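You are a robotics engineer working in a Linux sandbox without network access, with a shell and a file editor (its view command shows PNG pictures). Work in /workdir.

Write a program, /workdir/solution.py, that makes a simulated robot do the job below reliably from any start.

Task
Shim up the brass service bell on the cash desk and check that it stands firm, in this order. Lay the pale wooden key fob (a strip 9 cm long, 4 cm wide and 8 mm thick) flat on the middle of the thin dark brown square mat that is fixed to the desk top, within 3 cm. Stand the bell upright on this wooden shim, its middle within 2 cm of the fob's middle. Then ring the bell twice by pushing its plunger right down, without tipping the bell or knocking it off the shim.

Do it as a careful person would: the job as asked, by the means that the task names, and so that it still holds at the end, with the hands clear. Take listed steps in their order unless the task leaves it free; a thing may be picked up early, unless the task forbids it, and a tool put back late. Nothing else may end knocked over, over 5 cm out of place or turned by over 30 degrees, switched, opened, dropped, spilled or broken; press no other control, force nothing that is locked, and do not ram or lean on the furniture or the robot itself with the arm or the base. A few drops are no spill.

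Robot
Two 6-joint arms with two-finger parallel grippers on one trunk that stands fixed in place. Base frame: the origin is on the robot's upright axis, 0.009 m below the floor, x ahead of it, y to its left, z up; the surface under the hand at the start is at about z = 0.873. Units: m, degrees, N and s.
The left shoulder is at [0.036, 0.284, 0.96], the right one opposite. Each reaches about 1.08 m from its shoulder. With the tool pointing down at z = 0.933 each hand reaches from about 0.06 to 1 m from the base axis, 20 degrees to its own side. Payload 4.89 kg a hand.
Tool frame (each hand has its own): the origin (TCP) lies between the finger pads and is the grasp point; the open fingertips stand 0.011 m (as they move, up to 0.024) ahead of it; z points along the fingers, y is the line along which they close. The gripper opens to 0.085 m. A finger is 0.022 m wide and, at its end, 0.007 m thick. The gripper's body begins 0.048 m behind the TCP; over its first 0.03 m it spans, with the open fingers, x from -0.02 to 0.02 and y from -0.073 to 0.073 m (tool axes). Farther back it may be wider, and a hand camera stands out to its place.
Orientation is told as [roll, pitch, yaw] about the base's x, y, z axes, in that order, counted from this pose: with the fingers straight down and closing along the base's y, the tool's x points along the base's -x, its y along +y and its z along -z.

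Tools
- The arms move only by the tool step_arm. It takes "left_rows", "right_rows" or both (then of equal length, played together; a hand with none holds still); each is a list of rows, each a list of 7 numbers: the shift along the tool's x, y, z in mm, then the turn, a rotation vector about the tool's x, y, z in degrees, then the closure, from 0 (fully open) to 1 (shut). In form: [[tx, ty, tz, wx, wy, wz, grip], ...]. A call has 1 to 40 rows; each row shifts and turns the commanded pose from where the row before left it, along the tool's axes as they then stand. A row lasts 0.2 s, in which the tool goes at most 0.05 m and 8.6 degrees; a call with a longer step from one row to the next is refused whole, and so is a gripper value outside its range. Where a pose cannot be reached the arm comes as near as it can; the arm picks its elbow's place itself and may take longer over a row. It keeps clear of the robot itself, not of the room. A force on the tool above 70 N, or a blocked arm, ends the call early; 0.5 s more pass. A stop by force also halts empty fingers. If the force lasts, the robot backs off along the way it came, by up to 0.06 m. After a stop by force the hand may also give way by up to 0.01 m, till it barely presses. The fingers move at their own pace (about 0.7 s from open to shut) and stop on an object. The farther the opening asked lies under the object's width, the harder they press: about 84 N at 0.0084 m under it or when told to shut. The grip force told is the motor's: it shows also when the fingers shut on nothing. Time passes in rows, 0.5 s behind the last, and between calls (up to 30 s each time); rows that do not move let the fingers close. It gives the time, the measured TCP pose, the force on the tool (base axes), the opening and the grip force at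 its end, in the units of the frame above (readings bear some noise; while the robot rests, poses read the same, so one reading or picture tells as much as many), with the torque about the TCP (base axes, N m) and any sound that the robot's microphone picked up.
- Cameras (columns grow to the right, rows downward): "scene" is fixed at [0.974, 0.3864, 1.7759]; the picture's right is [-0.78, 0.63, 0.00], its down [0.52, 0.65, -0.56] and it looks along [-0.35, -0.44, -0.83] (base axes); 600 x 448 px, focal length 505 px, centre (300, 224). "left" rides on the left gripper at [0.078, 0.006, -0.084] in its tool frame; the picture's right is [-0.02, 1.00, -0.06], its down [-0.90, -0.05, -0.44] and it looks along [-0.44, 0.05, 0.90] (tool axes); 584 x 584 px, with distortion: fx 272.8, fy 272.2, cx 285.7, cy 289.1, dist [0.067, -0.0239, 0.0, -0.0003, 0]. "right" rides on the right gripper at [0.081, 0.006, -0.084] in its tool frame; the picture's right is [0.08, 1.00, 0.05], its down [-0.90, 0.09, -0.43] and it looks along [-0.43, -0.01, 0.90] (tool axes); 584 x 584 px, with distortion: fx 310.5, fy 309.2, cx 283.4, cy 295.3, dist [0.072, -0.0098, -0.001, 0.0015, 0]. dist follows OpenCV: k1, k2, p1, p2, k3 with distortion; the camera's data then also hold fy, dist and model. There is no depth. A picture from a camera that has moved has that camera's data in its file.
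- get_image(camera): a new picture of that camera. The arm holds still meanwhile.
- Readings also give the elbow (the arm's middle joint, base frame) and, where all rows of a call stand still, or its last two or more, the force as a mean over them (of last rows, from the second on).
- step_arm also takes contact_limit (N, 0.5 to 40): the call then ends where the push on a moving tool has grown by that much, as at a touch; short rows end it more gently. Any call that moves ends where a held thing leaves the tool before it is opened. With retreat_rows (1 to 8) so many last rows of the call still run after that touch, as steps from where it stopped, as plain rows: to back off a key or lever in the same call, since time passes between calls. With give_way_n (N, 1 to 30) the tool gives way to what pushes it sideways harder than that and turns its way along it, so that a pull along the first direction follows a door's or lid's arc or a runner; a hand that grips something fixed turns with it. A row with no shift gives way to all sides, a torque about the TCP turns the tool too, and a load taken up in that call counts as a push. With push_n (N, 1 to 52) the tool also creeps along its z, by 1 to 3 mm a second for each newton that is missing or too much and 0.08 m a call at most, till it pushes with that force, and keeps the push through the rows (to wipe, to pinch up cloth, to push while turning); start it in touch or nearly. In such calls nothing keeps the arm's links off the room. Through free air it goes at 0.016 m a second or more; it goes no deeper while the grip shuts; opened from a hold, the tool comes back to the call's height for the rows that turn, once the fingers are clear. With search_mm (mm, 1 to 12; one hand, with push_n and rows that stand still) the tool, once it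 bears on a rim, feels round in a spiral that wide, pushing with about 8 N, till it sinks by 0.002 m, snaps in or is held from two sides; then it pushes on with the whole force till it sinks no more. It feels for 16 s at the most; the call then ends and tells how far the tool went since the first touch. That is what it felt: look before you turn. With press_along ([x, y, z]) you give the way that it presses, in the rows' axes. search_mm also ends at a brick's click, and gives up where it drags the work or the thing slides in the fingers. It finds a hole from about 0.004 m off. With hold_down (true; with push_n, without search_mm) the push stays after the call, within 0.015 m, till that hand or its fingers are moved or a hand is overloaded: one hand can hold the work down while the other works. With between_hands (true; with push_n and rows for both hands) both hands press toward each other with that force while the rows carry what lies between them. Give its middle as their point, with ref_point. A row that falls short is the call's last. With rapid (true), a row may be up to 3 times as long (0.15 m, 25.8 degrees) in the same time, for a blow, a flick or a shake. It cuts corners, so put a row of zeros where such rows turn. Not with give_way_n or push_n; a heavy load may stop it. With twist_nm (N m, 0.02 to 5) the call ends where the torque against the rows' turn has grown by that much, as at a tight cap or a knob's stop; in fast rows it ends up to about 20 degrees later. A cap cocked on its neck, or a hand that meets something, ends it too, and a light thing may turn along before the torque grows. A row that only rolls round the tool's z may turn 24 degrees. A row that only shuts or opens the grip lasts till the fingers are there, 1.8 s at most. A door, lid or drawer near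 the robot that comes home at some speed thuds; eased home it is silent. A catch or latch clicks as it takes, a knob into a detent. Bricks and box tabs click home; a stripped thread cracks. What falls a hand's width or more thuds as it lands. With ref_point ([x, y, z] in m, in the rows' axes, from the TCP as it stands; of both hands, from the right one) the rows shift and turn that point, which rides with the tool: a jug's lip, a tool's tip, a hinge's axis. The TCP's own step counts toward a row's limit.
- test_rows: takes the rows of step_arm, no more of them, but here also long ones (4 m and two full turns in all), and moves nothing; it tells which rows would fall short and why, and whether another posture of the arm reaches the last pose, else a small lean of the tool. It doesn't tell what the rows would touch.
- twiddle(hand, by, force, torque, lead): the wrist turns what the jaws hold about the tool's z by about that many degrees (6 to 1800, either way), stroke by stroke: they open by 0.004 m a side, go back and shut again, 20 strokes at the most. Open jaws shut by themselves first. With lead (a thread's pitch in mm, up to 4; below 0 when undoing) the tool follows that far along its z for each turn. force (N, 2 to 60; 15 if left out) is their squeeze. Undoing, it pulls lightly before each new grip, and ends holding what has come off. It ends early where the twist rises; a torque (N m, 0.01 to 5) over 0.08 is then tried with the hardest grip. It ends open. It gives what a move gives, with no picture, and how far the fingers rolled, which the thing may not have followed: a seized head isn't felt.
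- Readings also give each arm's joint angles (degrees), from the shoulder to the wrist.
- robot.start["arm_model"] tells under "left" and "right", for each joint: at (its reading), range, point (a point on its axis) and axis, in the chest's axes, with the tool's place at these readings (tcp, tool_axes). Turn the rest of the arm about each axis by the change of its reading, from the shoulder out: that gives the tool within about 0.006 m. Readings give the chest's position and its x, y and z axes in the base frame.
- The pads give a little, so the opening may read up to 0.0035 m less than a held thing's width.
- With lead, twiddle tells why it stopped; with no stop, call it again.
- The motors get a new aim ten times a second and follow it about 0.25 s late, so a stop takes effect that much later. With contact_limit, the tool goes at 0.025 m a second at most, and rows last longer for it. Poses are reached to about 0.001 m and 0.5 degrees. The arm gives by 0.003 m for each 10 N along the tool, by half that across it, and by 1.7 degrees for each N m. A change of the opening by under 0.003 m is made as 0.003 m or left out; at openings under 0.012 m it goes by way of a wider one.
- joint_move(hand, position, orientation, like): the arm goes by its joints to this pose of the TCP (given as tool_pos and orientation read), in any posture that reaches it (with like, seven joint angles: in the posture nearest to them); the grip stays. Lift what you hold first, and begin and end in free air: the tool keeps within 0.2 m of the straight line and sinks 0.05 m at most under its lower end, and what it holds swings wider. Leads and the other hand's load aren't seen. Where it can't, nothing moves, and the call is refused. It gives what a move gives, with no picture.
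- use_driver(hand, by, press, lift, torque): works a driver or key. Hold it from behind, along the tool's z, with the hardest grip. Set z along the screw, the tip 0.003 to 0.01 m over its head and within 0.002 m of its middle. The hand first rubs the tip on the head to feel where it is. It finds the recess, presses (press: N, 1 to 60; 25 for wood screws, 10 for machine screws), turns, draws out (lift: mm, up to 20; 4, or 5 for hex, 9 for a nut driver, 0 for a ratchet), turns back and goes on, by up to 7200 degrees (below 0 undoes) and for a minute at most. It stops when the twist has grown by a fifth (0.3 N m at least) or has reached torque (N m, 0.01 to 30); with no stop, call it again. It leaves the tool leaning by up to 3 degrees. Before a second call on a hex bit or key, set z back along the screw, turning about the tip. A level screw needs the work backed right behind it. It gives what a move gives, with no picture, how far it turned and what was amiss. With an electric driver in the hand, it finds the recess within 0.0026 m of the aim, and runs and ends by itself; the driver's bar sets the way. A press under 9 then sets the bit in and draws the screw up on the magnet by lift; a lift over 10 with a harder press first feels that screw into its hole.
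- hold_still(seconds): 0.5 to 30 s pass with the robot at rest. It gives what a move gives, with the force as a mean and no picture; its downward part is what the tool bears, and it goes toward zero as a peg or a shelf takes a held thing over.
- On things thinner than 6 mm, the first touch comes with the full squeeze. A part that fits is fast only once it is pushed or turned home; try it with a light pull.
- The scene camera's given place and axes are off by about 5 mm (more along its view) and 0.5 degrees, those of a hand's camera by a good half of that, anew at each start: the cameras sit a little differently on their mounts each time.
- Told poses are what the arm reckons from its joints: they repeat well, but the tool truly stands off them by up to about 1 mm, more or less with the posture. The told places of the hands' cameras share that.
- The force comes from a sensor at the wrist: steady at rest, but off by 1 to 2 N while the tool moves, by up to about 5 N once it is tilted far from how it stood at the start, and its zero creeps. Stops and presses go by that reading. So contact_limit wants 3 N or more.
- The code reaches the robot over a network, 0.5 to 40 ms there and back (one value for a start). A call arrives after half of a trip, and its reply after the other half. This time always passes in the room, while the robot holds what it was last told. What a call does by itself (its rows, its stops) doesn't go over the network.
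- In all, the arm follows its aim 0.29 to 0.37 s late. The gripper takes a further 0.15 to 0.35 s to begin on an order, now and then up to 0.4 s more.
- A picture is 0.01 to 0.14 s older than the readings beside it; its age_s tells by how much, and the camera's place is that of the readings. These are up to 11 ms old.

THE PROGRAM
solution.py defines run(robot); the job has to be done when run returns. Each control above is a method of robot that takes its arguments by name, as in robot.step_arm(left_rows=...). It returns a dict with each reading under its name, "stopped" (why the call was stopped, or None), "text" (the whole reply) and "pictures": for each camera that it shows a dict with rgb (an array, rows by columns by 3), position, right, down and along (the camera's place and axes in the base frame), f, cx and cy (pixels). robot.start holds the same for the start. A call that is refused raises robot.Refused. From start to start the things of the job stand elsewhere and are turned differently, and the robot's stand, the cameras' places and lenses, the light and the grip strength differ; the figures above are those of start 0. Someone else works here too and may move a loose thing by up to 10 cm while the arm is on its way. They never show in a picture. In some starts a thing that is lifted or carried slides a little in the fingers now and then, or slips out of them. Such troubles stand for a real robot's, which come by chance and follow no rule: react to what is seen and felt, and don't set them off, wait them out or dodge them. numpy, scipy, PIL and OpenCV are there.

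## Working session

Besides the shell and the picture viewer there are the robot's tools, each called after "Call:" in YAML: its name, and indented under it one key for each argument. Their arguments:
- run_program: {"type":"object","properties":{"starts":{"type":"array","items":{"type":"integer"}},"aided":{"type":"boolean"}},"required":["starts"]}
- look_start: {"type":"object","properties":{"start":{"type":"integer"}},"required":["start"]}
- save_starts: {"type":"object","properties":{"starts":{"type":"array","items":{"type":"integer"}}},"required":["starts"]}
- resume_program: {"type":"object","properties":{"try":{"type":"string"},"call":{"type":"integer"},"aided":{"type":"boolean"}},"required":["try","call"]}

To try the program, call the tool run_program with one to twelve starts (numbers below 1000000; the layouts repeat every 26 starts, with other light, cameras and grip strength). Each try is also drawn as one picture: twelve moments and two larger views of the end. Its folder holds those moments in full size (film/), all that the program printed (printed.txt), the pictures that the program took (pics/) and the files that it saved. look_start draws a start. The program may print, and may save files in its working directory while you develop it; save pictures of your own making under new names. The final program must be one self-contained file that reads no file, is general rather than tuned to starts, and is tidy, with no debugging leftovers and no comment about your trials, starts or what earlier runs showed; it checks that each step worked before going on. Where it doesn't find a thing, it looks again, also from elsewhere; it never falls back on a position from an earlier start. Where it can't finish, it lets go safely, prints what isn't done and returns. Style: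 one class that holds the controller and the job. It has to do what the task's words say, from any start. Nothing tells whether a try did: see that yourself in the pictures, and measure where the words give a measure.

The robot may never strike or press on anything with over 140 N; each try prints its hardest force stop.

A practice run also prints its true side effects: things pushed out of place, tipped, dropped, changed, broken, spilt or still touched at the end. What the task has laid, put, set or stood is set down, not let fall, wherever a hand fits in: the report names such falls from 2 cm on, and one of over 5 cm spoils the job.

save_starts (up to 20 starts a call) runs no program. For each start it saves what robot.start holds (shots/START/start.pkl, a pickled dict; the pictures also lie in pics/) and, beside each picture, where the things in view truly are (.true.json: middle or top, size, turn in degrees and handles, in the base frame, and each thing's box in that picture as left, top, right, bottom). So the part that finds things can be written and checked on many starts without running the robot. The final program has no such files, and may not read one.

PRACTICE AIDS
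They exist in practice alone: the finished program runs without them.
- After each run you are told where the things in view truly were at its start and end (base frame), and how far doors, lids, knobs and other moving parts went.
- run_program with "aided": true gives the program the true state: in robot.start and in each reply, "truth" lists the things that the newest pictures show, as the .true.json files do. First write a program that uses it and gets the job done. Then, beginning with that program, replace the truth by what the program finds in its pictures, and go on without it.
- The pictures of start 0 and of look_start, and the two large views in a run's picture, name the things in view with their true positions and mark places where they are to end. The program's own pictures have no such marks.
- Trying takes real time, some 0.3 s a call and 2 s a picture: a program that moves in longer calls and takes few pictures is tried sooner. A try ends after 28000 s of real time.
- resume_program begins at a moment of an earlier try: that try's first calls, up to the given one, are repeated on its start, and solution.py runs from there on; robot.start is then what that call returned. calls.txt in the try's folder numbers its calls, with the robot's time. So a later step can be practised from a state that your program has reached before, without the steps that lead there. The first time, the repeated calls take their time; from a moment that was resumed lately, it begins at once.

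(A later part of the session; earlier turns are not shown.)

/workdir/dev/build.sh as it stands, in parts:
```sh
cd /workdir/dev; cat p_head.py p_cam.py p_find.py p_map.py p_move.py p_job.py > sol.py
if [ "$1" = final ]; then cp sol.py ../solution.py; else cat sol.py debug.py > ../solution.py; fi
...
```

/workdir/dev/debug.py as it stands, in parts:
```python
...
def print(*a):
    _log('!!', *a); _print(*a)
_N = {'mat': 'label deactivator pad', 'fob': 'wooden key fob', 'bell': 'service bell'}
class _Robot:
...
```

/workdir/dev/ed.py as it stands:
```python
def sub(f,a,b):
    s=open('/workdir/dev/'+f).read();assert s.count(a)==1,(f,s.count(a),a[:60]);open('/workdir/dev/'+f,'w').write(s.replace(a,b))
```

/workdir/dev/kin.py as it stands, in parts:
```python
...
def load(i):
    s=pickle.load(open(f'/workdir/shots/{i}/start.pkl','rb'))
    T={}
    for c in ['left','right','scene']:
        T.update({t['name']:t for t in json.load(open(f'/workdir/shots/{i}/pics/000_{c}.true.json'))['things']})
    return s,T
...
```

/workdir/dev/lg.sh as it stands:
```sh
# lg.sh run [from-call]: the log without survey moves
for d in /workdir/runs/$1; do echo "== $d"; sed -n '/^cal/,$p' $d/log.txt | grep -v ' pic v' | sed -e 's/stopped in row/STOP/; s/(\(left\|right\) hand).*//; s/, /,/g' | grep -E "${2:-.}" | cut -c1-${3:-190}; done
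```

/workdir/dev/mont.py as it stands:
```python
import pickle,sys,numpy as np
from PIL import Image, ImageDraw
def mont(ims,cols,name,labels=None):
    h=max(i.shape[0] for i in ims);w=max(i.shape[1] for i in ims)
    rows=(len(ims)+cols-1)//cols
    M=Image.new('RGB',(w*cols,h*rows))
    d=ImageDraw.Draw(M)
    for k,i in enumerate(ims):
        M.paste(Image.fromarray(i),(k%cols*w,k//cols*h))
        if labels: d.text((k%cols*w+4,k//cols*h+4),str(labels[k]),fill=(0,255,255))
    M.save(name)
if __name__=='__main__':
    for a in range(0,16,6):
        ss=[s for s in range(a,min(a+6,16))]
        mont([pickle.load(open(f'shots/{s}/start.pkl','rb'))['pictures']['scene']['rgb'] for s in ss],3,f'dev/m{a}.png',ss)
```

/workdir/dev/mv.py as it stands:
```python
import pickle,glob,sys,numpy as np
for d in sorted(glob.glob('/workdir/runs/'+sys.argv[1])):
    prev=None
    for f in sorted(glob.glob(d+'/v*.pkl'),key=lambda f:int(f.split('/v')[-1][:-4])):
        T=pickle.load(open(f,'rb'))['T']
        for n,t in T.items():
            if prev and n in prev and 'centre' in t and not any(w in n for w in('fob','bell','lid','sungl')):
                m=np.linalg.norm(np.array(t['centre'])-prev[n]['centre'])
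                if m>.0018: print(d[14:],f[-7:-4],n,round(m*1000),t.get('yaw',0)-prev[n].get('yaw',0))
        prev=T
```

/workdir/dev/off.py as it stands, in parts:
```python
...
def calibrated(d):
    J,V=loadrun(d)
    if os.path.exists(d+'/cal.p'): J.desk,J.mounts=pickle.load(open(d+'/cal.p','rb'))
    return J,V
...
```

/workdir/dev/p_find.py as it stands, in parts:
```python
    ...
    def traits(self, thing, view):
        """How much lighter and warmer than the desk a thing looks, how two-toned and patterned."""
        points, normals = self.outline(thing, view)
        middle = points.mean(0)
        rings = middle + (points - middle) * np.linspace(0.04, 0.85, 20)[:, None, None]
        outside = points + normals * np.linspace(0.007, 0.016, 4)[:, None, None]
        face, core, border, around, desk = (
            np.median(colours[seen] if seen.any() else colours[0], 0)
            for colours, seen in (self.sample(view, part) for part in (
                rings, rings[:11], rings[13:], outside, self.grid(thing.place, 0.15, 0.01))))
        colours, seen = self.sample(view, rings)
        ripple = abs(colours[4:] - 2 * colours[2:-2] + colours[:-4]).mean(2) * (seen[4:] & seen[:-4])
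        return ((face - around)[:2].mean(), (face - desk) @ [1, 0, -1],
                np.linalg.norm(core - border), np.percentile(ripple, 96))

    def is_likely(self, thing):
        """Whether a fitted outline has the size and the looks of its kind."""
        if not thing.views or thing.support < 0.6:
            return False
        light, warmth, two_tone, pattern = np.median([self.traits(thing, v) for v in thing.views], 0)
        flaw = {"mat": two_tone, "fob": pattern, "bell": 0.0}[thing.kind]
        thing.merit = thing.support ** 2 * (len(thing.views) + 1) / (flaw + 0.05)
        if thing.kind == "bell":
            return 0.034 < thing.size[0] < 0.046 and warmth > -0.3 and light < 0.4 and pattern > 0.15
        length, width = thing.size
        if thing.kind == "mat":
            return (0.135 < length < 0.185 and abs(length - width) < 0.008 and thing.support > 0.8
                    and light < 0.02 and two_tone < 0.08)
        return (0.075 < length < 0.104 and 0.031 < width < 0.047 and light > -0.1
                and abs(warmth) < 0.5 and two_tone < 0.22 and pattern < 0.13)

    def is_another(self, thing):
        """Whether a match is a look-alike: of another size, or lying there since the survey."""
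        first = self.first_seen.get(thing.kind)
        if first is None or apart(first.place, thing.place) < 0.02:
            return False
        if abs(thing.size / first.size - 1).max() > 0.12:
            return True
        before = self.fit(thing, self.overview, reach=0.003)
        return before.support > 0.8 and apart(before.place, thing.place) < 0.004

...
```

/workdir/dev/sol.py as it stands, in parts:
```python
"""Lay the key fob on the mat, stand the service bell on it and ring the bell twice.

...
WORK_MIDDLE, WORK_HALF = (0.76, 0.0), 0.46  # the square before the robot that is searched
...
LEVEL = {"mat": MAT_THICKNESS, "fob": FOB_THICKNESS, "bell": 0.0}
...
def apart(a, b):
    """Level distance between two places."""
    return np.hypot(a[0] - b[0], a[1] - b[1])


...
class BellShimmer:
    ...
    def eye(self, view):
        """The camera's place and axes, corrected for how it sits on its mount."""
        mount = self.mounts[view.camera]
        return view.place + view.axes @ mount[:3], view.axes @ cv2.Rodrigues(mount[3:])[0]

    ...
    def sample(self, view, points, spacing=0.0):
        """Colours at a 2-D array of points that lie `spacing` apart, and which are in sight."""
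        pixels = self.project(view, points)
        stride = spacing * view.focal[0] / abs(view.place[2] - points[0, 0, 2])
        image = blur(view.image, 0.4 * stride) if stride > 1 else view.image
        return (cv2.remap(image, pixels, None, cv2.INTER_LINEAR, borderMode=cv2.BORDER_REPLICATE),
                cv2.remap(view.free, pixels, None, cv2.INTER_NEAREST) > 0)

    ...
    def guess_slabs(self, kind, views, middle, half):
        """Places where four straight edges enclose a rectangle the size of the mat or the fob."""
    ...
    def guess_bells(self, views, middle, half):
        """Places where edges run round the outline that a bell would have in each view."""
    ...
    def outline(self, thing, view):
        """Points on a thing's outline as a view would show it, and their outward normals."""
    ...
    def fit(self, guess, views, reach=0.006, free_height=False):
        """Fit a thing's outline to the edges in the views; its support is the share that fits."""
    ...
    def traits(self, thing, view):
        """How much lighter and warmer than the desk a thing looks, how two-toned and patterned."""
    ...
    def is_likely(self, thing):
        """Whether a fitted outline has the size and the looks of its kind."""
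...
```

```bash
cd /workdir/dev; sh lg.sh '013_*' '^plan|^!!|INJ|^cal|^find' 150;  grep -c leant ../runs/013*/log.txt | tr '\n' ' '; python3 mv.py '013*'
```

```text
== /workdir/runs/013_start4
cal 0.8758 [-3.3  3.3  5.9  6.8  7.9 -3.5] [ 0.3 -0.8  5.2 -1.9  4.8 -3.3] [-0.2  0.5 -2.3 -0.9 -0.4  1.6]
find mat [0.9356 0.1773 0.8778] 48 [154.9 154.9] s1.00 n6 [-0.35 -0.43  0.01  0.09] err [-0.4  0.3 -0.2]
find fob [ 0.5706 -0.1175  0.8838] 42 [85.5 37. ] s1.00 n9 [0.42 0.16 0.01 0.04] err [-0.4  0.5 -0.2]
INJECT survey
!! Trouble: not found on the desk: bell.
cal 0.8753 [-7.7 -5.7  8.4 -4.4 12.5 -6.7] [ 0.5 -0.8  5.8 -2.4  4.2 -2.8] [-0.4  1.3 -1.5  1.9 -0.1  2.2]
find mat [0.9357 0.1774 0.8773] 48 [155.  154.7] s1.00 n6 [-0.35 -0.44  0.01  0.1 ] err [-0.3  0.4 -0.7]
find fob [ 0.5708 -0.1173  0.8833] 42 [85.6 36.9] s1.00 n8 [0.42 0.14 0.01 0.05] err [-0.2  0.7 -0.7]
find bell [0.7443 0.0758 0.8753] 0 [38.3] s0.95 n11 [0.02 0.11 1.33 0.44] err [ 0.3 -0.2 -0.7]
plan fob left cost 95.1 grip [-318.   48.] goal [-370.   30.] open 0.049 lift [75 58 60 61 61 61 61]
INJECT detour
find fob [0.6454 0.0891 0.8803] 171 [86.2 38.3] s1.00 n2 [ 0.5  -0.08  0.01  0.06] err [ 0.4  0.1 -3.7]
!! Trouble: the fob does not lie on the middle of the mat yet.
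find fob [0.6455 0.089  0.88  ] 171 [86.7 38.3] s0.99 n2 [ 0.49 -0.07  0.02  0.05] err [ 0.5  0.  -4. ]
plan fob left cost 2.8 grip [-189.   24.] goal [-27.  24.] open 0.06 lift [59 60 64 65 64 58 54 42 42 42 42]
find fob [0.9366 0.1768 0.8843] 152 [86.4 38.3] s1.00 n2 [ 0.73 -0.03  0.02  0.06] err [-0.4  0.8 -1.7]
plan bell left cost 0.0 grip [-28.  24.] goal [-28.  24.] open 0.085 lift [25 26 26 26 26 26]
INJECT fobgone
!! Trouble: the fob is no longer seen on the middle of the mat.
find fob [0.9362 0.1765 0.8829] 152 [86.5 38.5] s1.00 n2 [ 0.74 -0.03  0.02  0.07] err [-0.8  0.5 -3.1]
plan fob left cost 0.0 grip [-28.  24.] goal [-27.  24.] open 0.06 lift [40]
find fob [0.9355 0.1774 0.8832] 153 [86.8 38.5] s1.00 n2 [ 0.73 -0.02  0.02  0.06] err [-0.5  0.4 -2.8]
plan bell left cost 0.0 grip [-27.  24.] goal [-27.  24.] open 0.085 lift [25 26 26 26 26]
INJECT drop
!! Trouble: the bell slipped out of the fingers.
INJECT lost
find bell [0.9439 0.2273 0.8818] 0 [37.4] s0.74 n2 [0.15 0.09 0.88 0.32] err [-0.1 -0.7  4.8]
find bell [0.9431 0.226  0.8813] 0 [38.6] s0.86 n2 [0.29 0.05 1.31 0.67] err [-0.9 -2.   4.3]
plan bell left cost 0.0 grip [-27.  24.] goal [-27.  24.] open 0.085 lift [23 24 24]
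find bell [0.9421 0.1792 0.8875] 0 [38.2] s0.91 n2 [0.34 0.08 1.4  0.63] err [0.1 0.2 1.5]
find bell [0.9422 0.1791 0.8859] 0 [38.3] s0.93 n2 [0.34 0.07 1.39 0.6 ] err [ 0.2  0.1 -0.1]
!! Done: the bell is shimmed and has rung twice.
== /workdir/runs/013_start7
cal 0.8729 [ 2.   3.  -1.5 -9.5 -0.7  2.4] [1.1 2.2 1.1 0.1 2.1 4.4] [-1.9  2.7 -0.2  4.2  3.5 -0.3]
find mat [1.0405 0.0365 0.8749] 40 [151.9 152. ] s1.00 n5 [-0.29 -0.29  0.01  0.1 ] err [-0.5 -0.5 -0.1]
find fob [ 0.6359 -0.2024  0.8809] 55 [84.2 36.9] s1.00 n9 [ 0.46 -0.01  0.01  0.06] err [-1.1  0.6 -0.1]
INJECT survey
!! Trouble: not found on the desk: bell.
cal 0.8721 [  1.3   1.9  -0.8 -10.9  -0.3   1.4] [1.6 2.5 2.5 0.4 1.  4.1] [-1.7  3.8  1.1  6.1  3.7 -0.5]
find mat [1.0406 0.0365 0.8741] 40 [152. 152.] s1.00 n6 [-0.29 -0.28  0.01  0.13] err [-0.4 -0.5 -0.9]
find fob [ 0.6362 -0.2024  0.8801] 56 [83.9 36.6] s1.00 n8 [0.47 0.04 0.01 0.05] err [-0.8  0.6 -0.9]
find bell [ 0.8631 -0.033   0.8721] 0 [37.5] s0.90 n10 [ 0.16 -0.02  1.41  0.36] err [ 0.1  0.  -0.9]
plan fob right cost 107.0 grip [56. 12.] goal [38. 24.] open 0.059 lift [42 45 59 60 61 61]
INJECT detour
find fob [0.7126 0.0137 0.8942] 37 [80.1 36.4] s0.77 n2 [ 0.47 -0.14  0.02  0.02] err [ -0.4  -0.3 -19.8]
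!! Trouble: the fob does not lie on the middle of the mat yet.
find fob [0.7128 0.0143 0.891 ] 37 [81.5 36.7] s0.73 n2 [ 0.55 -0.16  0.01  0.02] err [ -0.2   0.3 -23. ]
plan fob left cost 24.3 grip [-143.   42.] goal [-33.  45.] open 0.059 lift [53 53 54 65 52 49 33 44 43]
find fob [1.0397 0.0386 0.879 ] 147 [84.6 37.6] s1.00 n2 [ 0.65 -0.    0.01  0.06] err [-0.3 -0.4 -4. ]
plan bell left cost 17.7 grip [-37.  45.] goal [-25.  45.] open 0.085 lift [25 26 63 67 64]
INJECT fobgone
!! Trouble: the fob is no longer seen on the middle of the mat.
find fob [1.0394 0.039  0.8811] 147 [83.9 37.3] s1.00 n2 [ 0.65 -0.    0.01  0.06] err [-0.6 -0.  -1.9]
plan fob left cost 33.1 grip [-33.  42.] goal [-33.  45.] open 0.049 lift [47]
find fob [1.0406 0.0351 0.8783] 147 [84.7 37.8] s1.00 n2 [ 0.66 -0.    0.01  0.06] err [-0.4 -0.9 -4.7]
plan bell left cost 17.9 grip [-37.  45.] goal [-25.  45.] open 0.085 lift [25 26 63 67 64]
INJECT drop
!! Trouble: the bell slipped out of the fingers.
INJECT lost
find bell [1.0556 0.0322 0.875 ] 0 [36.6] s0.64 n3 [ 0.13 -0.01  1.13  0.3 ] err [6.6 3.2 2. ]
find bell [ 0.9997 -0.079   0.8674] 0 [38.6] s0.61 n2 [0.01 0.05 0.04 0.17] err [ -31.3 -108.    -5.6]
find fob NONE
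find fob [ 0.3961 -0.0183  0.9397] 39 [82.1 37.7] s0.63 n2 [0.05 0.07 0.19 0.11] err [-595.9   30.7   56.7]
find fob [0.3298 0.0625 0.8755] 130 [83.  36.9] s0.70 n2 [ 0.23 -0.09  0.02  0.09] err [-707.2  150.5   -5.5]
plan fob left cost 22.5 grip [-51.  42.] goal [-33.  45.] open 0.06 lift [42 42 42 42 43 43 43 43 43 62 64 64 64 65 77 81 83 83 54]
find fob [0.3507 0.0709 0.8801] 43 [79.2 36. ] s0.75 n1 [ 0.18 -0.25  0.01  0.11] err [-686.3  158.9   -0.9]
!! Trouble: the fob has moved.
find fob [0.3557 0.1265 0.9403] 39 [87.1 38.7] s0.63 n2 [ 0.08 -0.14  0.05  0.12] err [-681.3  214.5   59.3]
plan fob left cost 22.7 grip [-141.   42.] goal [-33.  45.] open 0.061 lift [ 15  11   8   5   2   0   1   0   4   5   5   5   9   6   1 -14  -7  -5]
find fob [0.3943 0.0956 0.9403] 62 [81.7 37.4] s0.67 n1 [ 0.17 -0.12  0.19  0.12] err [-642.7  183.6   59.3]
!! Trouble: the fob has moved.
find fob [0.345  0.0978 0.9038] 38 [87.9 39.3] s0.61 n1 [ 0.23 -0.06  0.07  0.09] err [-692.   185.8   22.8]
plan fob left cost 22.8 grip [-142.   42.] goal [-33.  45.] open 0.061 lift [44 45 44 19 20 20 20 20 38 40 41 42 42 41 55 60 59 45]
find fob NONE
!! Trouble: the fob is not where it was.
find fob NONE
find fob [0.4939 0.0419 0.8931] 109 [80.2 40.1] s0.64 n4 [0.01 0.02 0.02 0.12] err [-543.1  129.9   12.1]
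find fob [0.4806 0.141  0.8888] 116 [81.5 38.8] s0.62 n2 [ 0.11 -0.19  0.1   0.1 ] err [-556.4  229.     7.8]
plan fob left cost 22.6 grip [-64.  42.] goal [-33.  45.] open 0.061 lift [33 33 34 34 34 35 53 55 55 55 53 55 71 75 60]
find fob [0.5088 0.1265 0.8888] 101 [83.3 38.5] s0.69 n1 [ 0.14 -0.32  0.02  0.1 ] err [-528.2  214.5    7.8]
!! Trouble: the fob has moved.
find fob [0.3325 0.0816 0.8869] 125 [76.1 39.3] s0.83 n2 [0.16 0.07 0.19 0.12] err [-704.5  169.6    5.9]
plan fob left cost 23.5 grip [-55.  30.] goal [-33.  45.] open 0.061 lift [35 36 36 37 37 38 39 39 40 40 41 44 60 60 72 76 79 79 58]
find fob [0.3745 0.0512 0.8869] 39 [86.1 40.7] s0.75 n1 [ 0.06 -0.25  0.02  0.09] err [-662.5  139.2    5.9]
!! Trouble: the fob has moved.
find fob [0.3362 0.0955 0.8713] 38 [93.1 39.9] s0.70 n2 [0.01 0.07 0.12 0.1 ] err [-700.8  183.5   -9.7]
plan fob left cost 23.7 grip [-142.   42.] goal [-33.  45.] open 0.062 lift [66 66 66 44 43 43 43 44 61 62 64 64 65 65 78 83 83 72]
!! Trouble: the jaws did not get the fob.
find fob [0.3466 0.1023 0.9224] 38 [90.3 40.2] s0.62 n2 [ 0.09 -0.01  0.04  0.12] err [-690.4  190.3   41.4]
plan fob left cost 24.4 grip [-142.   54.] goal [-33.  45.] open 0.062 lift [26 24 10  8 15 19 22 21 20 19 18 18 16 11 46 45 42 37]
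find fob [0.348  0.1004 0.9224] 37 [77.7 36.6] s0.62 n1 [ 0.33 -0.01  0.07  0.07] err [-689.   188.4   41.4]
find fob NONE
!! Trouble: the fob is not where it was.
find fob NONE
find fob NONE
find fob [0.5105 0.0661 0.9028] 40 [92.2 40.8] s0.62 n4 [0.04 0.03 0.05 0.11] err [-526.5  154.1   21.8]
find fob [0.4865 0.1687 0.8758] 140 [78.7 39.2] s0.65 n2 [ 0.15 -0.18  0.1   0.11] err [-550.5  256.7   -5.2]
plan fob left cost 22.7 grip [-38.  42.] goal [-33.  45.] open 0.062 lift [42 42 42 42 43 43 61 63 63 68 61 64 79 79 69]
find fob [0.5196 0.138  0.8801] 153 [88.7 40.5] s0.62 n1 [ 0.14 -0.31  0.04  0.11] err [-517.4  226.    -0.9]
!! Trouble: the fob has moved.
find fob [0.6767 0.0185 0.8906] 40 [83.3 33. ] s0.75 n2 [-0.05  0.    0.07  0.12] err [-360.3  106.5    9.6]
plan fob left cost 23.6 grip [-140.   42.] goal [-33.  45.] open 0.055 lift [53 54 54 53 50 69 72 73 72 43]
find fob [ 0.6945 -0.0212  0.8906] 13 [83.8 37.5] s0.67 n1 [ 0.21 -0.26  0.12  0.11] err [-342.5   66.8    9.6]
!! Trouble: the fob has moved.
find fob [0.5682 0.0852 0.8748] 35 [86.1 37.8] s0.60 n2 [ 0.21 -0.17  0.05  0.08] err [-468.8  173.2   -6.2]
plan fob left cost 22.7 grip [-145.   42.] goal [-33.  45.] open 0.059 lift [42 42 42 63 63 66 76 67 60 61 72 65 54]
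find fob NONE
!! Trouble: the fob is not where it was.
find fob [0.5402 0.1729 0.9433] 122 [77.4 33.9] s0.61 n2 [ 0.18 -0.29  0.15  0.12] err [-496.8  260.9   62.3]
plan fob left cost 21.7 grip [-58.  42.] goal [-33.  45.] open 0.056 lift [ 15  10   5   1   2   4   4   2   0  -1  -7 -17  -6 -10]
!! Trouble: the jaws did not get the fob.
find fob NONE
find fob [0.5094 0.0636 0.9042] 41 [89.6 37.8] s0.66 n5 [0.04 0.   0.03 0.11] err [-527.6  151.6   23.2]
find fob [0.3626 0.1072 0.9153] 37 [86.2 36.1] s0.70 n1 [ 0.   -0.    0.07  0.08] err [-674.4  195.2   34.3]
plan fob left cost 23.7 grip [-143.   48.] goal [-33.  45.] open 0.058 lift [33 33 31  9  9  9 10 10 10 28 28 43 41 32 21 37 30 19]
find fob [0.3628 0.1592 0.9153] 41 [84.6 36.2] s0.77 n1 [0.12 0.04 0.02 0.09] err [-674.2  247.2   34.3]
!! Trouble: the fob has moved.
find fob NONE
find fob [0.4975 0.0373 0.9018] 121 [87.  36.9] s0.61 n2 [-0.02  0.05  0.08  0.11] err [-539.5  125.3   20.8]
find fob [0.4811 0.1389 0.8776] 129 [80.  37.8] s0.62 n2 [ 0.13 -0.2   0.1   0.1 ] err [-555.9  226.9   -3.4]
plan fob left cost 22.5 grip [-52.  36.] goal [-33.  45.] open 0.061 lift [42 43 44 45 46 47 59 63 64 64 60 63 79 83 69]
find fob [0.4875 0.1081 0.8801] 125 [90. 39.] s0.60 n1 [ 0.06 -0.27  0.02  0.11] err [-549.5  196.1   -0.9]
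!! Trouble: the fob has moved.
find fob NONE
find fob [0.3155 0.2393 0.8855] 22 [81.1 32.6] s0.60 n1 [0.08 0.02 0.03 0.13] err [-721.5  327.3    4.5]
!! Trouble: the arm fell short of a pose.
find fob NONE
find fob [0.3329 0.029  0.9181] 40 [85.6 39. ] s0.68 n1 [0.45 0.02 0.01 0.09] err [-704.1  117.    37.1]
find fob [0.3353 0.1006 0.9408] 39 [87.9 40.3] s0.62 n2 [ 0.12 -0.1   0.04  0.13] err [-701.7  188.6   59.8]
plan fob left cost 24.0 grip [-141.   54.] goal [-33.  45.] open 0.062 lift [15 11  9  6  2  0 -3 -6 -9 -9  8  8 18 15 -3 21 18 -4]
find fob NONE
!! Trouble: the fob is not where it was.
find fob [ 0.4461 -0.0283  0.8838] 42 [93.1 36.6] s0.68 n1 [0.   0.06 0.03 0.13] err [-590.9   59.7    2.8]
plan fob left cost 22.6 grip [-141.   42.] goal [-33.  45.] open 0.057 lift [42 42 44 45 42 42 43 63 63 67 76 77 61 72 72 54]
find fob NONE
!! Trouble: the fob is not where it was.
find fob NONE
find fob [0.3081 0.038  0.8816] 129 [93.6 38.3] s0.65 n2 [0.41 0.05 0.04 0.13] err [-728.9  126.     0.6]
find fob [0.3264 0.1009 0.9396] 40 [81.6 39.2] s0.61 n2 [ 0.09 -0.1   0.09  0.12] err [-710.6  188.9   58.6]
plan fob left cost 23.8 grip [-140.   54.] goal [-33.  45.] open 0.061 lift [15 12  9  6  3  2  4  4  3  2  0 -1 -4 -9 22 29 26 22  5]
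find fob NONE
!! Trouble: the fob is not where it was.
find fob NONE
find fob [ 1.0237 -0.0905  0.8947] 16 [82.2 34.9] s0.65 n1 [0.43 0.   0.06 0.1 ] err [-13.3  -2.5  13.7]
find fob NONE
find fob [0.4929 0.0405 0.8907] 103 [83.3 39.3] s0.60 n3 [ 0.08 -0.05  0.01  0.13] err [-544.1  128.5    9.7]
find fob [0.4748 0.1333 0.9389] 109 [83.2 34.8] s0.60 n2 [ 0.17 -0.27  0.12  0.13] err [-562.2  221.3   57.9]
plan fob left cost 21.8 grip [-71.  42.] goal [-33.  45.] open 0.057 lift [ 15  11   7   3   2   6   7   7   7   4   4   2 -13  -6  -4]
find fob [0.4154 0.1088 0.9389] 38 [84.7 40.3] s0.62 n1 [ 0.02 -0.2   0.03  0.07] err [-621.6  196.8   57.9]
!! Trouble: the fob has moved.
find fob [0.3348 0.0973 0.8747] 39 [84.8 35.8] s0.77 n2 [ 0.12 -0.1   0.04  0.07] err [-702.2  185.3   -6.3]
plan fob left cost 25.9 grip [-141.   18.] goal [-33.  45.] open 0.057 lift [65 66 66 49 47 48 50 51 52 56 60 64 64 64 61 79 83 83 60]
find fob NONE
!! Trouble: the fob is not where it was.
find fob NONE
find fob [0.5114 0.0657 0.9028] 39 [91.2 39.5] s0.70 n4 [0.03 0.03 0.05 0.11] err [-525.6  153.7   21.8]
find fob [0.3702 0.1058 0.9305] 30 [75.4 34.2] s0.60 n1 [ 0.02 -0.02  0.03  0.08] err [-666.8  193.8   49.5]
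plan fob left cost 22.8 grip [-150.   48.] goal [-33.  45.] open 0.056 lift [18 18 16  6  4  1 -1 -3 -4 13 13 26 25  9  6 17 14  3]
find fob [0.3703 0.1599 0.9305] 41 [86.5 35.7] s0.62 n1 [0.15 0.01 0.01 0.08] err [-666.7  247.9   49.5]
!! Trouble: the fob has moved.
!! Not done: lay the fob on the mat; stand the bell on the fob; ring the bell twice.
== /workdir/runs/013_start9
cal 0.9447 [ 2.2 -6.  -5.8 -2.1 -2.3 -4.1] [-1.8  3.  -2.   9.1  1.1  2.5] [-2.7  2.6 -5.7  6.2  0.6  0.5]
find mat [ 0.9827 -0.0467  0.9467] 86 [167.1 167.8] s1.00 n9 [-0.19 -0.23  0.01  0.09] err [-0.3  0.3 -0.3]
find fob [0.4993 0.0681 0.9527] 164 [91.9 40.6] s1.00 n9 [0.43 0.1  0.01 0.03] err [-0.7  1.1 -1.3]
INJECT survey
!! Trouble: not found on the desk: bell.
cal 0.9446 [ 0.8 -4.8 -6.1 -0.9 -1.2 -4.8] [-2.2  2.8 -1.9  8.7  1.7  2.3] [-2.5  2.5 -5.8  5.8  0.2  0.4]
find mat [ 0.9829 -0.0466  0.9466] 86 [167.1 167.6] s1.00 n10 [-0.18 -0.23  0.01  0.08] err [-0.1  0.4 -0.4]
find fob [0.4994 0.0681 0.9526] 164 [91.7 40.2] s1.00 n8 [0.38 0.14 0.01 0.02] err [-0.6  1.1 -1.4]
find bell [0.7889 0.0375 0.9446] 0 [41.4] s0.94 n12 [0.06 0.16 1.06 0.48] err [ 0.9  0.5 -0.4]
plan fob right cost 97.7 grip [164.  18.] goal [52. 24.] open 0.062 lift [ 93  98  99  99 100 100  53  54]
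INJECT detour
find fob [ 0.6904 -0.0235  0.9604] 52 [92.  41.1] s1.00 n2 [0.58 0.02 0.01 0.03] err [190.4 -90.5   6.4]
!! Trouble: the fob does not lie on the middle of the mat yet.
find fob [ 0.6905 -0.0234  0.9603] 52 [92.  41.2] s0.99 n2 [0.58 0.02 0.01 0.02] err [190.5 -90.4   6.3]
plan fob right cost 2.4 grip [52. 18.] goal [26. 30.] open 0.063 lift [45 57 57 39 41 42 44 44]
find fob [ 0.9806 -0.0467  0.9533] 26 [93. 41.] s1.00 n2 [0.5  0.09 0.01 0.02] err [ 480.6 -113.7   -0.7]
plan bell right cost 1.3 grip [58. 33.] goal [34. 33.] open 0.085 lift [25 26 26 26 26]
INJECT fobgone
!! Trouble: the fob is no longer seen on the middle of the mat.
find fob [ 0.9807 -0.0467  0.9534] 26 [92.9 41. ] s1.00 n2 [0.5  0.09 0.01 0.02] err [ 480.7 -113.7   -0.6]
plan fob right cost 0.9 grip [26. 30.] goal [34. 33.] open 0.063 lift [39 43]
find fob [ 0.983  -0.0457  0.9515] 34 [93.9 41.4] s1.00 n2 [0.51 0.09 0.01 0.02] err [ 483.  -112.7   -2.5]
plan bell right cost 1.3 grip [58. 33.] goal [34. 33.] open 0.085 lift [25 26 26 26 26 26]
INJECT drop
!! Trouble: the bell slipped out of the fingers.
INJECT lost
find bell [ 0.9709 -0.0301  0.9477] 0 [41.2] s0.99 n4 [0.24 0.12 0.99 0.35] err [-0.1  0.9  0.7]
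find bell [ 0.9708 -0.0304  0.948 ] 0 [41.5] s0.95 n2 [-0.05  0.25  1.05  0.8 ] err [-0.2  0.6  1. ]
plan bell right cost 0.8 grip [34. 33.] goal [34. 33.] open 0.085 lift [15 15 15 15]
find fob [ 1.0267 -0.0978  0.9546] 72 [92.3 43.3] s1.00 n1 [0.51 0.23 0.01 0.09] err [-2.3  0.2 -1.4]
!! Trouble: the fob is no longer seen on the middle of the mat.
find fob [ 1.0282 -0.0981  0.953 ] 72 [93.1 41.8] s1.00 n2 [0.51 0.2  0.01 0.03] err [-0.8 -0.1 -3. ]
plan fob right cost 15.0 grip [58. 48.] goal [26. 30.] open 0.06 lift [43 51 55]
find fob [ 0.9825 -0.0463  0.953 ] 26 [93.  41.1] s1.00 n2 [0.55 0.09 0.02 0.03] err [-46.5  51.7  -3. ]
plan bell right cost 0.8 grip [34. 33.] goal [34. 33.] open 0.085 lift [15]
find bell [ 0.9817 -0.0469  0.958 ] 0 [41.1] s0.93 n2 [-0.02  0.25  1.08  0.79] err [ 10.7 -15.9  11. ]
find bell [ 0.982  -0.0464  0.9569] 0 [41.4] s0.91 n2 [-0.02  0.25  1.07  0.79] err [ 11.  -15.4   9.9]
!! Done: the bell is shimmed and has rung twice.
../runs/013_start4/log.txt:0 ../runs/013_start7/log.txt:0 ../runs/013_start9/log.txt:0 
```

```bash
cd /workdir/dev; cat > t15.py <<'E'
from off import *
N={'mat':'label deactivator pad','fob':'wooden key fob','bell':'service bell'}
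def feats(J,t):
    F=[]
    for v in t.views:
        points,normals=J.outline(t,v);eye=J.eye(v)[0];px=np.linalg.norm(t.place-eye)/v.focal[0]
        k=np.array([1.5,2.,2.5,3])[:,None,None]*max(px,.001)
        a,sa=J.sample(v,points-normals*k);b,sb=J.sample(v,points+normals*k);ok=sa.all(0)&sb.all(0)
        d=np.linalg.norm(a.mean(0)-b.mean(0),axis=1)[ok]
        mid=points.mean(0);face=np.median(J.sample(v,mid+(points-mid)*np.linspace(.04,.85,20)[:,None,None])[0].reshape(-1,3),0)
        F.append([*J.traits(t,v),*(np.percentile(d,[25,50]) if len(d) else (0,0)),face.mean(),face[0]-face[1],face[1]-face[2]])
    return np.median(F,0)
out=[]
for d in sum([sorted(glob.glob('/workdir/runs/'+a)) for a in sys.argv[2:]],[]):
    J,V=calibrated(d);log=open(d+'/log.txt').read().split('\n')
    sets=[V[3:16]];last=[]
    for l in log:
        if ' pic v' in l: last.append(int(l.split(' pic v')[1].split()[0]))
        elif l.startswith(('find','confirm')) and last:
            if len(last)<13: sets.append([V[3+i] for i in last if i<99])
            last=[]
    for vs in sets[:(30 if '013_start7' in d else 12)]:
        if not vs: continue
        v=vs[-1] if len(vs)<3 else None
        if v: ray=v.axes[:,2];mid=v.place+ray*(J.desk-v.place[2])/ray[2];half=.14
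        else: mid,half=WORK_MIDDLE,WORK_HALF
        for kind in('fob','bell'):
          for rest in ((0,.012,.04) if len(vs)==2 else (0.,.01) if len(vs)==1 else (0.,)):
            level=[*mid[:2],J.desk+LEVEL[kind]+rest]
            for g in (J.guess_bells(vs,level,half) if kind=='bell' else J.guess_slabs(kind,vs,level,half)):
                t=J.fit(g,vs,free_height=len(vs) in(2,6))
                if J.is_likely(t):
                    T=vs[-1].T;e=min([apart(t.place,T[n]['centre']) for n in (N[kind],N['mat']) if n in T] or [9])
                    out.append((d[14:],kind,len(vs),len(t.views),e,t.support,feats(J,t),t.place,V.index(vs[-1])-3 if False else [id(x) for x in V].index(id(vs[-1]))-3))
    pickle.dump(out,open(sys.argv[1],'wb'))
E
(timeout 560 python3 t15.py /tmp/f1.pkl 013_start7 '009*' 008_start0 008_start12 & timeout 560 python3 t15.py /tmp/f2.pkl '010*' 008_start15 008_start3; wait); ls -la /tmp/f?.pkl
```

```text
Traceback (most recent call last):
  File "/workdir/dev/t15.py", line 33, in <module>
    T=vs[-1].T;e=min([apart(t.place,T[n]['centre']) for n in (N[kind],N['mat']) if n in T] or [9])
                                    ~~~~^^^^^^^^^^
KeyError: 'centre'
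Traceback (most recent call last):
  File "/workdir/dev/t15.py", line 33, in <module>
    T=vs[-1].T;e=min([apart(t.place,T[n]['centre']) for n in (N[kind],N['mat']) if n in T] or [9])
                                    ~~~~^^^^^^^^^^
KeyError: 'centre'
ls: cannot access '/tmp/f?.pkl': No such file or directory
```

```bash
cd /workdir/dev; sed -i "s/T\[n\]\['centre'\]/T[n].get('centre') or T[n]['top']/" t15.py; export OMP_NUM_THREADS=1 OPENBLAS_NUM_THREADS=1
(timeout 560 python3 t15.py /tmp/f1.pkl 013_start7 '009*' 008_start0 008_start12 & timeout 560 python3 t15.py /tmp/f2.pkl '010*' 008_start15 008_start3; wait)
cat > t16.py <<'E'
import pickle,numpy as np
np.set_printoptions(precision=2,suppress=True,linewidth=200)
R=pickle.load(open('/tmp/f1.pkl','rb'))+pickle.load(open('/tmp/f2.pkl','rb'));print(len({r[0] for r in R}))
print('support light warmth twotone pattern c25 c50 face r-g g-b')
for kind in('fob','bell'):
  for name,sel in(('true',lambda r:r[4]<.015),('false',lambda r:r[4]>.06)):
    for nv in((1,),(2,),range(3,99)):
        A=np.array([[r[5],*r[6]] for r in R if r[1]==kind and sel(r) and r[2] in nv])
        if len(A):
            print(kind,name,nv[0],len(A))
            for p in ((0,3,50,100) if name=='true' else (0,50,97,100)): print('   ',p,np.percentile(A,p,axis=0))
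E
python3 t16.py
```

```text
23
support light warmth twotone pattern c25 c50 face r-g g-b
fob true 1 191
    0 [ 0.74  0.16 -0.24  0.    0.02  0.32  0.48  4.6   0.11  0.21]
    3 [ 0.88  0.23 -0.13  0.    0.02  0.39  0.56  4.71  0.14  0.26]
    50 [1.   0.45 0.05 0.01 0.04 0.81 1.05 5.   0.24 0.4 ]
    100 [1.   0.83 0.34 0.11 0.09 1.45 1.52 5.36 0.38 0.68]
fob true 2 110
    0 [ 0.6   0.31 -0.2   0.    0.02  0.13  0.41  4.77  0.12  0.25]
    3 [ 0.65  0.34 -0.18  0.    0.02  0.24  0.74  4.78  0.14  0.26]
    50 [ 1.    0.54 -0.05  0.01  0.04  0.94  1.13  5.03  0.22  0.41]
    100 [1.   0.83 0.28 0.03 0.13 1.44 1.5  5.27 0.37 0.65]
fob true 3 22
    0 [ 0.96  0.28 -0.12  0.    0.02  0.38  0.7   4.95  0.15  0.28]
    3 [ 0.97  0.34 -0.12  0.01  0.02  0.44  0.72  4.96  0.15  0.28]
    50 [1.   0.42 0.05 0.01 0.03 0.79 1.   5.07 0.21 0.36]
    100 [1.   0.52 0.16 0.01 0.05 1.   1.13 5.29 0.29 0.61]
fob false 1 313
    0 [ 0.6  -0.1  -0.49  0.    0.03  0.02  0.06  4.19 -0.04 -0.06]
    50 [ 0.68  0.1  -0.04  0.05  0.1   0.08  0.16  4.72  0.27  0.26]
    97 [0.89 0.27 0.24 0.16 0.13 0.17 0.32 5.23 0.4  0.52]
    100 [0.97 0.86 0.48 0.22 0.13 0.19 0.51 5.29 0.43 0.59]
fob false 2 94
    0 [ 0.6  -0.07 -0.49  0.01  0.03  0.03  0.04  4.06 -0.02 -0.03]
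    50 [ 0.7   0.11 -0.08  0.05  0.1   0.08  0.18  4.69  0.29  0.25]
    97 [0.92 0.26 0.14 0.13 0.13 0.23 0.62 5.12 0.4  0.49]
    100 [0.93 0.32 0.19 0.14 0.13 0.4  0.74 5.25 0.46 0.59]
fob false 3 9
    0 [ 0.6  -0.04 -0.1   0.    0.05  0.04  0.08  3.41  0.15  0.05]
    50 [0.77 0.25 0.   0.02 0.08 0.18 0.34 4.79 0.31 0.32]
    97 [0.96 0.43 0.32 0.08 0.13 0.78 0.89 5.31 0.35 0.61]
    100 [0.99 0.46 0.38 0.08 0.13 0.87 0.99 5.37 0.35 0.64]
bell true 1 205
    0 [ 0.61 -0.56 -0.15  0.13  0.22  0.07  0.33  3.88  0.11  0.31]
    3 [ 0.63 -0.34 -0.03  0.35  0.29  0.17  0.4   4.12  0.15  0.33]
    50 [0.93 0.01 0.12 1.01 0.57 0.5  0.74 4.4  0.28 0.52]
    100 [1.   0.39 0.45 1.55 0.8  1.08 1.4  4.93 0.47 0.76]
bell true 2 97
    0 [ 0.6  -0.52 -0.12  0.09  0.15  0.1   0.18  4.16  0.16  0.37]
    3 [ 0.63 -0.51 -0.04  0.16  0.21  0.28  0.61  4.19  0.16  0.43]
    50 [ 0.92 -0.    0.12  1.05  0.53  0.55  0.8   4.4   0.27  0.54]
    100 [1.   0.37 0.55 1.5  0.87 1.22 1.49 5.02 0.36 0.76]
bell true 3 22
    0 [ 0.85 -0.08 -0.07  0.6   0.31  0.3   0.55  4.37  0.17  0.35]
    3 [ 0.87 -0.04 -0.07  0.87  0.31  0.3   0.56  4.37  0.19  0.4 ]
    50 [0.94 0.05 0.03 1.2  0.36 0.42 0.69 4.55 0.23 0.51]
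    100 [0.98 0.13 0.18 1.46 0.4  0.54 0.86 4.79 0.29 0.68]
bell false 1 141
    0 [ 0.6  -1.78 -0.3   0.01  0.15  0.03  0.08  3.23 -0.13 -0.11]
    50 [ 0.65 -0.03  0.02  0.13  0.36  0.08  0.21  4.6   0.29  0.31]
    97 [0.8  0.36 0.42 1.3  1.37 0.37 0.68 5.19 0.47 0.6 ]
    100 [0.91 0.39 0.55 1.71 1.55 0.65 1.37 5.36 0.7  1.5 ]
bell false 2 47
    0 [ 0.6  -0.62 -0.29  0.01  0.16  0.03  0.07  3.73  0.08 -0.06]
    50 [0.65 0.02 0.05 0.14 0.55 0.08 0.2  4.56 0.3  0.34]
    97 [0.75 0.31 0.25 0.91 1.18 0.27 0.68 5.12 0.43 0.56]
    100 [0.77 0.32 0.33 1.19 1.42 0.3  0.85 5.13 0.68 0.58]
bell false 3 5
    0 [ 0.6  -1.37 -0.28  0.01  0.23  0.09  0.25  4.02 -0.03  0.02]
    50 [ 0.66  0.18 -0.13  1.08  0.63  0.24  0.6   4.67  0.12  0.05]
    97 [ 0.9   0.36 -0.05  1.43  0.83  0.37  1.84  5.19  0.28  0.38]
    100 [ 0.92  0.37 -0.04  1.46  0.84  0.38  2.    5.2   0.28  0.4 ]
```

```bash
cd /workdir/dev; python3 - <<'E'
import pickle,numpy as np
np.set_printoptions(precision=2,suppress=True,linewidth=200)
R=pickle.load(open('/tmp/f1.pkl','rb'))+pickle.load(open('/tmp/f2.pkl','rb'))
print('support | light warmth twotone pattern c25 c50 face r-g g-b')
for kind in('fob','bell'):
    for r in R:
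        if r[1]==kind and r[4]>.06 and r[6][5]>.4 and r[6][4]>.2: print(r[0],r[8],kind,r[2],r[3],round(r[4],2),round(r[5],2),r[6],r[7])
# weakest best-per-set true
for kind in('fob','bell'):
    B={}
    for r in R:
        if r[1]==kind and r[4]<.015:
            k=(r[0],r[8])
            if k not in B or r[5]>B[k][5]: B[k]=r
    print('true',kind,len(B))
    for r in sorted(B.values(),key=lambda r:r[6][4])[:6]+sorted(B.values(),key=lambda r:r[5])[:6]: print(' ',r[0],r[8],r[2],r[3],round(r[4],3),round(r[5],2),r[6])
E
```

```text
support | light warmth twotone pattern c25 c50 face r-g g-b
013_start7 12 fob 13 8 0.42 0.99 [ 0.46 -0.01  0.01  0.05  0.87  0.99  4.93  0.21  0.37] [ 0.64 -0.2   0.88]
013_start7 68 fob 6 2 0.42 0.8 [0.25 0.01 0.01 0.08 0.49 0.58 4.79 0.35 0.32] [ 0.64 -0.2   0.88]
010_start13 16 fob 2 1 0.14 0.91 [-0.07  0.1   0.11  0.08  0.4   0.52  4.06  0.46  0.26] [ 0.91 -0.27  1.  ]
010_start8 16 fob 2 1 0.24 0.93 [ 0.22 -0.45  0.01  0.1   0.23  0.74  5.12 -0.02  0.01] [ 0.79 -0.34  0.88]
010_start8 16 fob 2 1 0.23 0.93 [ 0.21 -0.49  0.01  0.1   0.23  0.74  5.12 -0.02  0.01] [ 0.78 -0.33  0.89]
008_start15 12 fob 13 4 0.15 0.76 [0.34 0.09 0.03 0.08 0.38 0.49 5.1  0.34 0.42] [0.42 0.02 0.88]
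008_start3 16 fob 2 1 0.27 0.77 [ 0.19 -0.34  0.13  0.1   0.33  0.71  5.03  0.04  0.05] [ 0.7  -0.39  0.88]
013_start7 12 bell 13 8 0.16 0.92 [ 0.18 -0.04  1.46  0.35  0.3   0.6   4.67  0.22  0.4 ] [ 0.86 -0.03  0.87]
013_start7 73 bell 2 1 0.59 0.73 [-0.21 -0.28  0.08  0.65  0.22  0.68  4.37  0.08 -0.01] [0.52 0.32 0.88]
013_start7 73 bell 2 1 0.59 0.77 [-0.21 -0.28  0.05  0.67  0.21  0.64  4.38  0.08 -0.02] [0.52 0.32 0.89]
013_start7 73 bell 2 1 0.58 0.67 [-0.21 -0.28  0.07  0.68  0.23  0.68  4.37  0.08 -0.01] [0.54 0.33 0.92]
009_start10 13 bell 1 1 0.11 0.6 [ 0.33 -0.19  0.69  0.62  0.45  0.62  4.72 -0.13 -0.07] [ 0.68 -0.01  0.93]
009_start10 17 bell 1 1 0.25 0.67 [-0.03  0.21  0.34  1.12  0.38  0.71  5.    0.36  0.03] [0.55 0.1  0.93]
009_start10 17 bell 1 1 0.24 0.67 [-0.02  0.19  0.37  1.1   0.34  0.71  5.01  0.35  0.03] [0.56 0.1  0.94]
009_start2 14 bell 1 1 0.55 0.91 [-0.81  0.15  0.07  0.49  0.65  1.37  3.71  0.1   0.02] [0.27 0.22 0.96]
009_start2 17 bell 1 1 0.26 0.65 [ 0.27 -0.23  0.78  0.95  0.22  0.42  5.06  0.19 -0.08] [0.58 0.18 0.96]
009_start6 12 bell 13 4 0.21 0.64 [ 0.37 -0.12  0.54  0.71  0.38  0.67  5.14  0.28  0.24] [0.63 0.26 0.85]
008_start0 22 bell 1 1 0.14 0.62 [0.19 0.05 0.1  0.81 0.41 0.55 4.67 0.32 0.47] [0.81 0.07 0.88]
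008_start0 26 bell 1 1 0.2 0.62 [-0.46 -0.12  0.74  0.86  0.31  0.44  4.71  0.58 -0.02] [ 0.56 -0.1   0.87]
008_start12 17 bell 1 1 0.16 0.7 [ 0.1  -0.17  1.36  0.85  0.37  0.63  5.07  0.13  0.04] [ 0.63 -0.05  0.88]
008_start12 17 bell 1 1 0.15 0.6 [ 0.11 -0.22  1.35  0.82  0.37  0.67  5.07  0.14  0.03] [ 0.64 -0.05  0.89]
010_start34 18 bell 2 1 0.1 0.64 [-0.31  0.33  0.9   0.55  0.3   0.85  4.47  0.23  0.52] [ 0.75 -0.04  0.87]
010_start34 32 bell 2 2 0.09 0.66 [-0.12  0.15  0.87  0.58  0.29  0.59  4.43  0.23  0.51] [ 0.75 -0.04  0.88]
010_start39 12 bell 13 4 0.23 0.6 [ 0.28 -0.2   1.08  0.84  0.24  0.51  5.2   0.12  0.02] [0.6  0.11 0.97]
010_start60 18 bell 1 1 0.24 0.6 [ 0.27 -0.18  1.46  0.77  0.35  0.69  5.02  0.2   0.08] [0.57 0.01 0.87]
010_start8 13 bell 1 1 0.07 0.7 [ 0.19 -0.01  0.21  0.38  0.22  0.58  4.77  0.25  0.39] [ 0.77 -0.03  0.87]
010_start8 13 bell 1 1 0.08 0.76 [ 0.18 -0.01  0.19  0.36  0.23  0.53  4.77  0.25  0.39] [ 0.77 -0.04  0.88]
010_start8 20 bell 2 2 0.1 0.75 [-0.14  0.11  0.23  0.64  0.21  0.59  4.69  0.27  0.41] [ 0.75 -0.04  0.87]
010_start8 20 bell 2 2 0.1 0.71 [-0.17  0.11  0.2   0.67  0.21  0.55  4.67  0.28  0.41] [ 0.75 -0.04  0.87]
true fob 169
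  009_start14 14 1 1 0.001 0.94 [0.3  0.12 0.01 0.06 0.32 0.68 5.   0.26 0.48]
  009_start14 13 1 1 0.001 0.98 [ 0.34 -0.02  0.    0.05  0.34  0.92  5.18  0.26  0.46]
  009_start14 12 13 7 0.0 0.99 [ 0.28 -0.1   0.    0.03  0.38  0.7   5.29  0.23  0.36]
  008_start0 14 1 1 0.001 0.96 [ 0.16 -0.03  0.04  0.04  0.39  0.57  4.75  0.3   0.39]
  010_start27 13 1 1 0.001 0.96 [0.26 0.11 0.01 0.06 0.39 0.5  5.06 0.16 0.24]
  010_start60 13 1 1 0.002 1.0 [ 0.34 -0.03  0.01  0.06  0.4   0.48  5.05  0.18  0.53]
  010_start13 21 1 1 0.01 0.74 [ 0.59 -0.03  0.01  0.04  0.83  1.06  5.04  0.23  0.34]
  009_start4 26 1 1 0.001 0.79 [0.82 0.17 0.03 0.07 0.85 1.25 4.8  0.36 0.52]
  008_start0 18 1 1 0.001 0.88 [0.21 0.03 0.11 0.05 0.45 0.91 4.6  0.32 0.45]
  010_start13 24 1 1 0.001 0.88 [0.6  0.01 0.02 0.03 0.96 1.07 5.09 0.22 0.33]
  008_start0 22 1 1 0.0 0.9 [0.2  0.03 0.1  0.05 0.41 0.95 4.7  0.32 0.45]
  010_start29 18 1 1 0.0 0.9 [ 0.24 -0.08  0.04  0.04  0.46  0.57  4.95  0.24  0.34]
true bell 175
  010_start27 17 1 1 0.002 0.83 [0.17 0.02 1.04 0.25 0.14 0.74 4.69 0.2  0.34]
  010_start27 25 1 1 0.002 0.66 [-0.04  0.24  0.54  0.28  0.16  0.45  4.35  0.34  0.38]
  009_start4 25 1 1 0.002 0.98 [-0.07  0.14  0.48  0.72  0.18  0.7   4.18  0.36  0.65]
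  010_start27 23 1 1 0.001 0.95 [0.07 0.02 0.99 0.49 0.19 0.61 4.55 0.23 0.34]
  013_start7 32 1 1 0.0 0.9 [ 0.11 -0.02  1.2   0.39  0.25  0.45  4.55  0.3   0.34]
  010_start29 23 1 1 0.001 0.9 [-0.12  0.06  0.94  0.63  0.25  0.77  4.4   0.27  0.48]
  010_start39 20 1 1 0.01 0.61 [0.18 0.11 1.41 0.6  0.39 0.6  4.36 0.2  0.51]
  009_start10 20 1 1 0.004 0.61 [0.03 0.37 0.57 0.41 0.3  0.52 4.59 0.2  0.64]
  010_start33 26 1 1 0.009 0.62 [0.25 0.18 1.25 0.58 0.38 0.5  4.39 0.29 0.44]
  010_start39 21 1 1 0.005 0.62 [ 0.24 -0.05  1.52  0.65  0.42  0.58  4.35  0.19  0.52]
  010_start33 25 1 1 0.007 0.63 [-0.21  0.07  1.28  0.61  0.31  0.46  4.41  0.29  0.44]
  010_start27 25 1 1 0.002 0.66 [-0.04  0.24  0.54  0.28  0.16  0.45  4.35  0.34  0.38]
```

```bash
cd /workdir/dev; python3 - <<'E'
from ed import sub
sub('p_find.py','''        """How much lighter and warmer than the desk a thing looks, how two-toned and patterned."""''',
'''        """How much lighter and warmer than the desk a thing is, how two-toned, patterned and distinct."""''')
sub('p_find.py','''        return ((face - around)[:2].mean(), (face - desk) @ [1, 0, -1],
                np.linalg.norm(core - border), np.percentile(ripple, 96))
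''','''        colours, seen = self.sample(view, points + normals * np.array([-0.0025, 0.0025])[:, None, None])
        steps = np.linalg.norm(colours[0] - colours[1], axis=1)[seen.any(0)]
        return ((face - around)[:2].mean(), (face - desk) @ [1, 0, -1],
                np.linalg.norm(core - border), np.percentile(ripple, 96), np.median(steps))
''')
s=open('p_find.py').read()
a=s.index('        light, warmth, two_tone, pattern ='); b=s.index('    def is_another')
s=s[:a]+'''        traits = np.median([self.traits(thing, view) for view in thing.views], 0)
        light, warmth, two_tone, pattern, contrast = traits
        thing.merit = thing.support ** 2 * (len(thing.views) + 1)
        if thing.kind == "bell":
            return (0.034 < thing.size[0] < 0.046 and thing.support * contrast > 0.25
                    and warmth > -0.3 and light < 0.4 and two_tone > 0.25 and pattern > 0.15)
        length, width = thing.size
        if thing.kind == "mat":
            thing.merit /= two_tone + 0.05
            return (0.135 < length < 0.185 and abs(length - width) < 0.008 and thing.support > 0.8
                    and light < 0.02 and two_tone < 0.08)
        thing.merit /= pattern + 0.05
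        return (0.075 < length < 0.104 and 0.031 < width < 0.047 and thing.support * contrast > 0.3
                and light > 0 and abs(warmth) < 0.45 and two_tone < 0.22 and pattern < 0.13)

'''+s[b:]
open('p_find.py','w').write(s)
E
grep -n -A32 'INJECT drop' ../runs/013_start7/log.txt | cut -c1-200 | grep -E 'pic|find|INJ|!!'; grep -A3 'INJECT drop' ../runs/013_start7/log.txt | cut -c1-200
```

```text
192:INJECT drop
195-!! Trouble: the bell slipped out of the fingers.
198-  c160 pic v51 left
200-  c162 pic v52 left
201-INJECT lost
203-  c164 pic v53 left
205-  c166 pic v54 left
207-  c168 pic v55 left
209-  c170 pic v56 left
211-  c172 pic v57 left
212-  c173 pic v58 scene
213-find bell [1.0556 0.0322 0.875 ] 0 [36.6] s0.64 n3 [ 0.13 -0.01  1.13  0.3 ] err [6.6 3.2 2. ]
215-  c175 pic v59 left
217-  c177 pic v60 left
218-find bell [ 0.9997 -0.079   0.8674] 0 [38.6] s0.61 n2 [0.01 0.05 0.04 0.17] err [ -31.3 -108.    -5.6]
220-  c179 pic v61 left
222-  c181 pic v62 left
223-find fob NONE
INJECT drop
  c156 t307.0 l n1 [1.0469, 0.0587, 0.9579] [-25.  45.] F [-2.7, -1.6, -3.7] w 0.0731 25.2 q [19.7, 169.3] ('f', [1.041, 0.036, 0.879], 0, 147.0) ('b', [1.049, 0.058, 0.957], 0, -49.0) -0.0
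  c157 t308.5 l n2 [1.047, 0.059, 0.9578] [-25.  45.] F [-3.2, -1.3, -1.0] w 0.0853 0.0 q [19.7, 169.3] ('f', [1.034, 0.022, 0.879], 0, 150.0) ('b', [1.047, 0.058, 0.901], 8, -51.0) -0.0
!! Trouble: the bell slipped out of the fingers.
```

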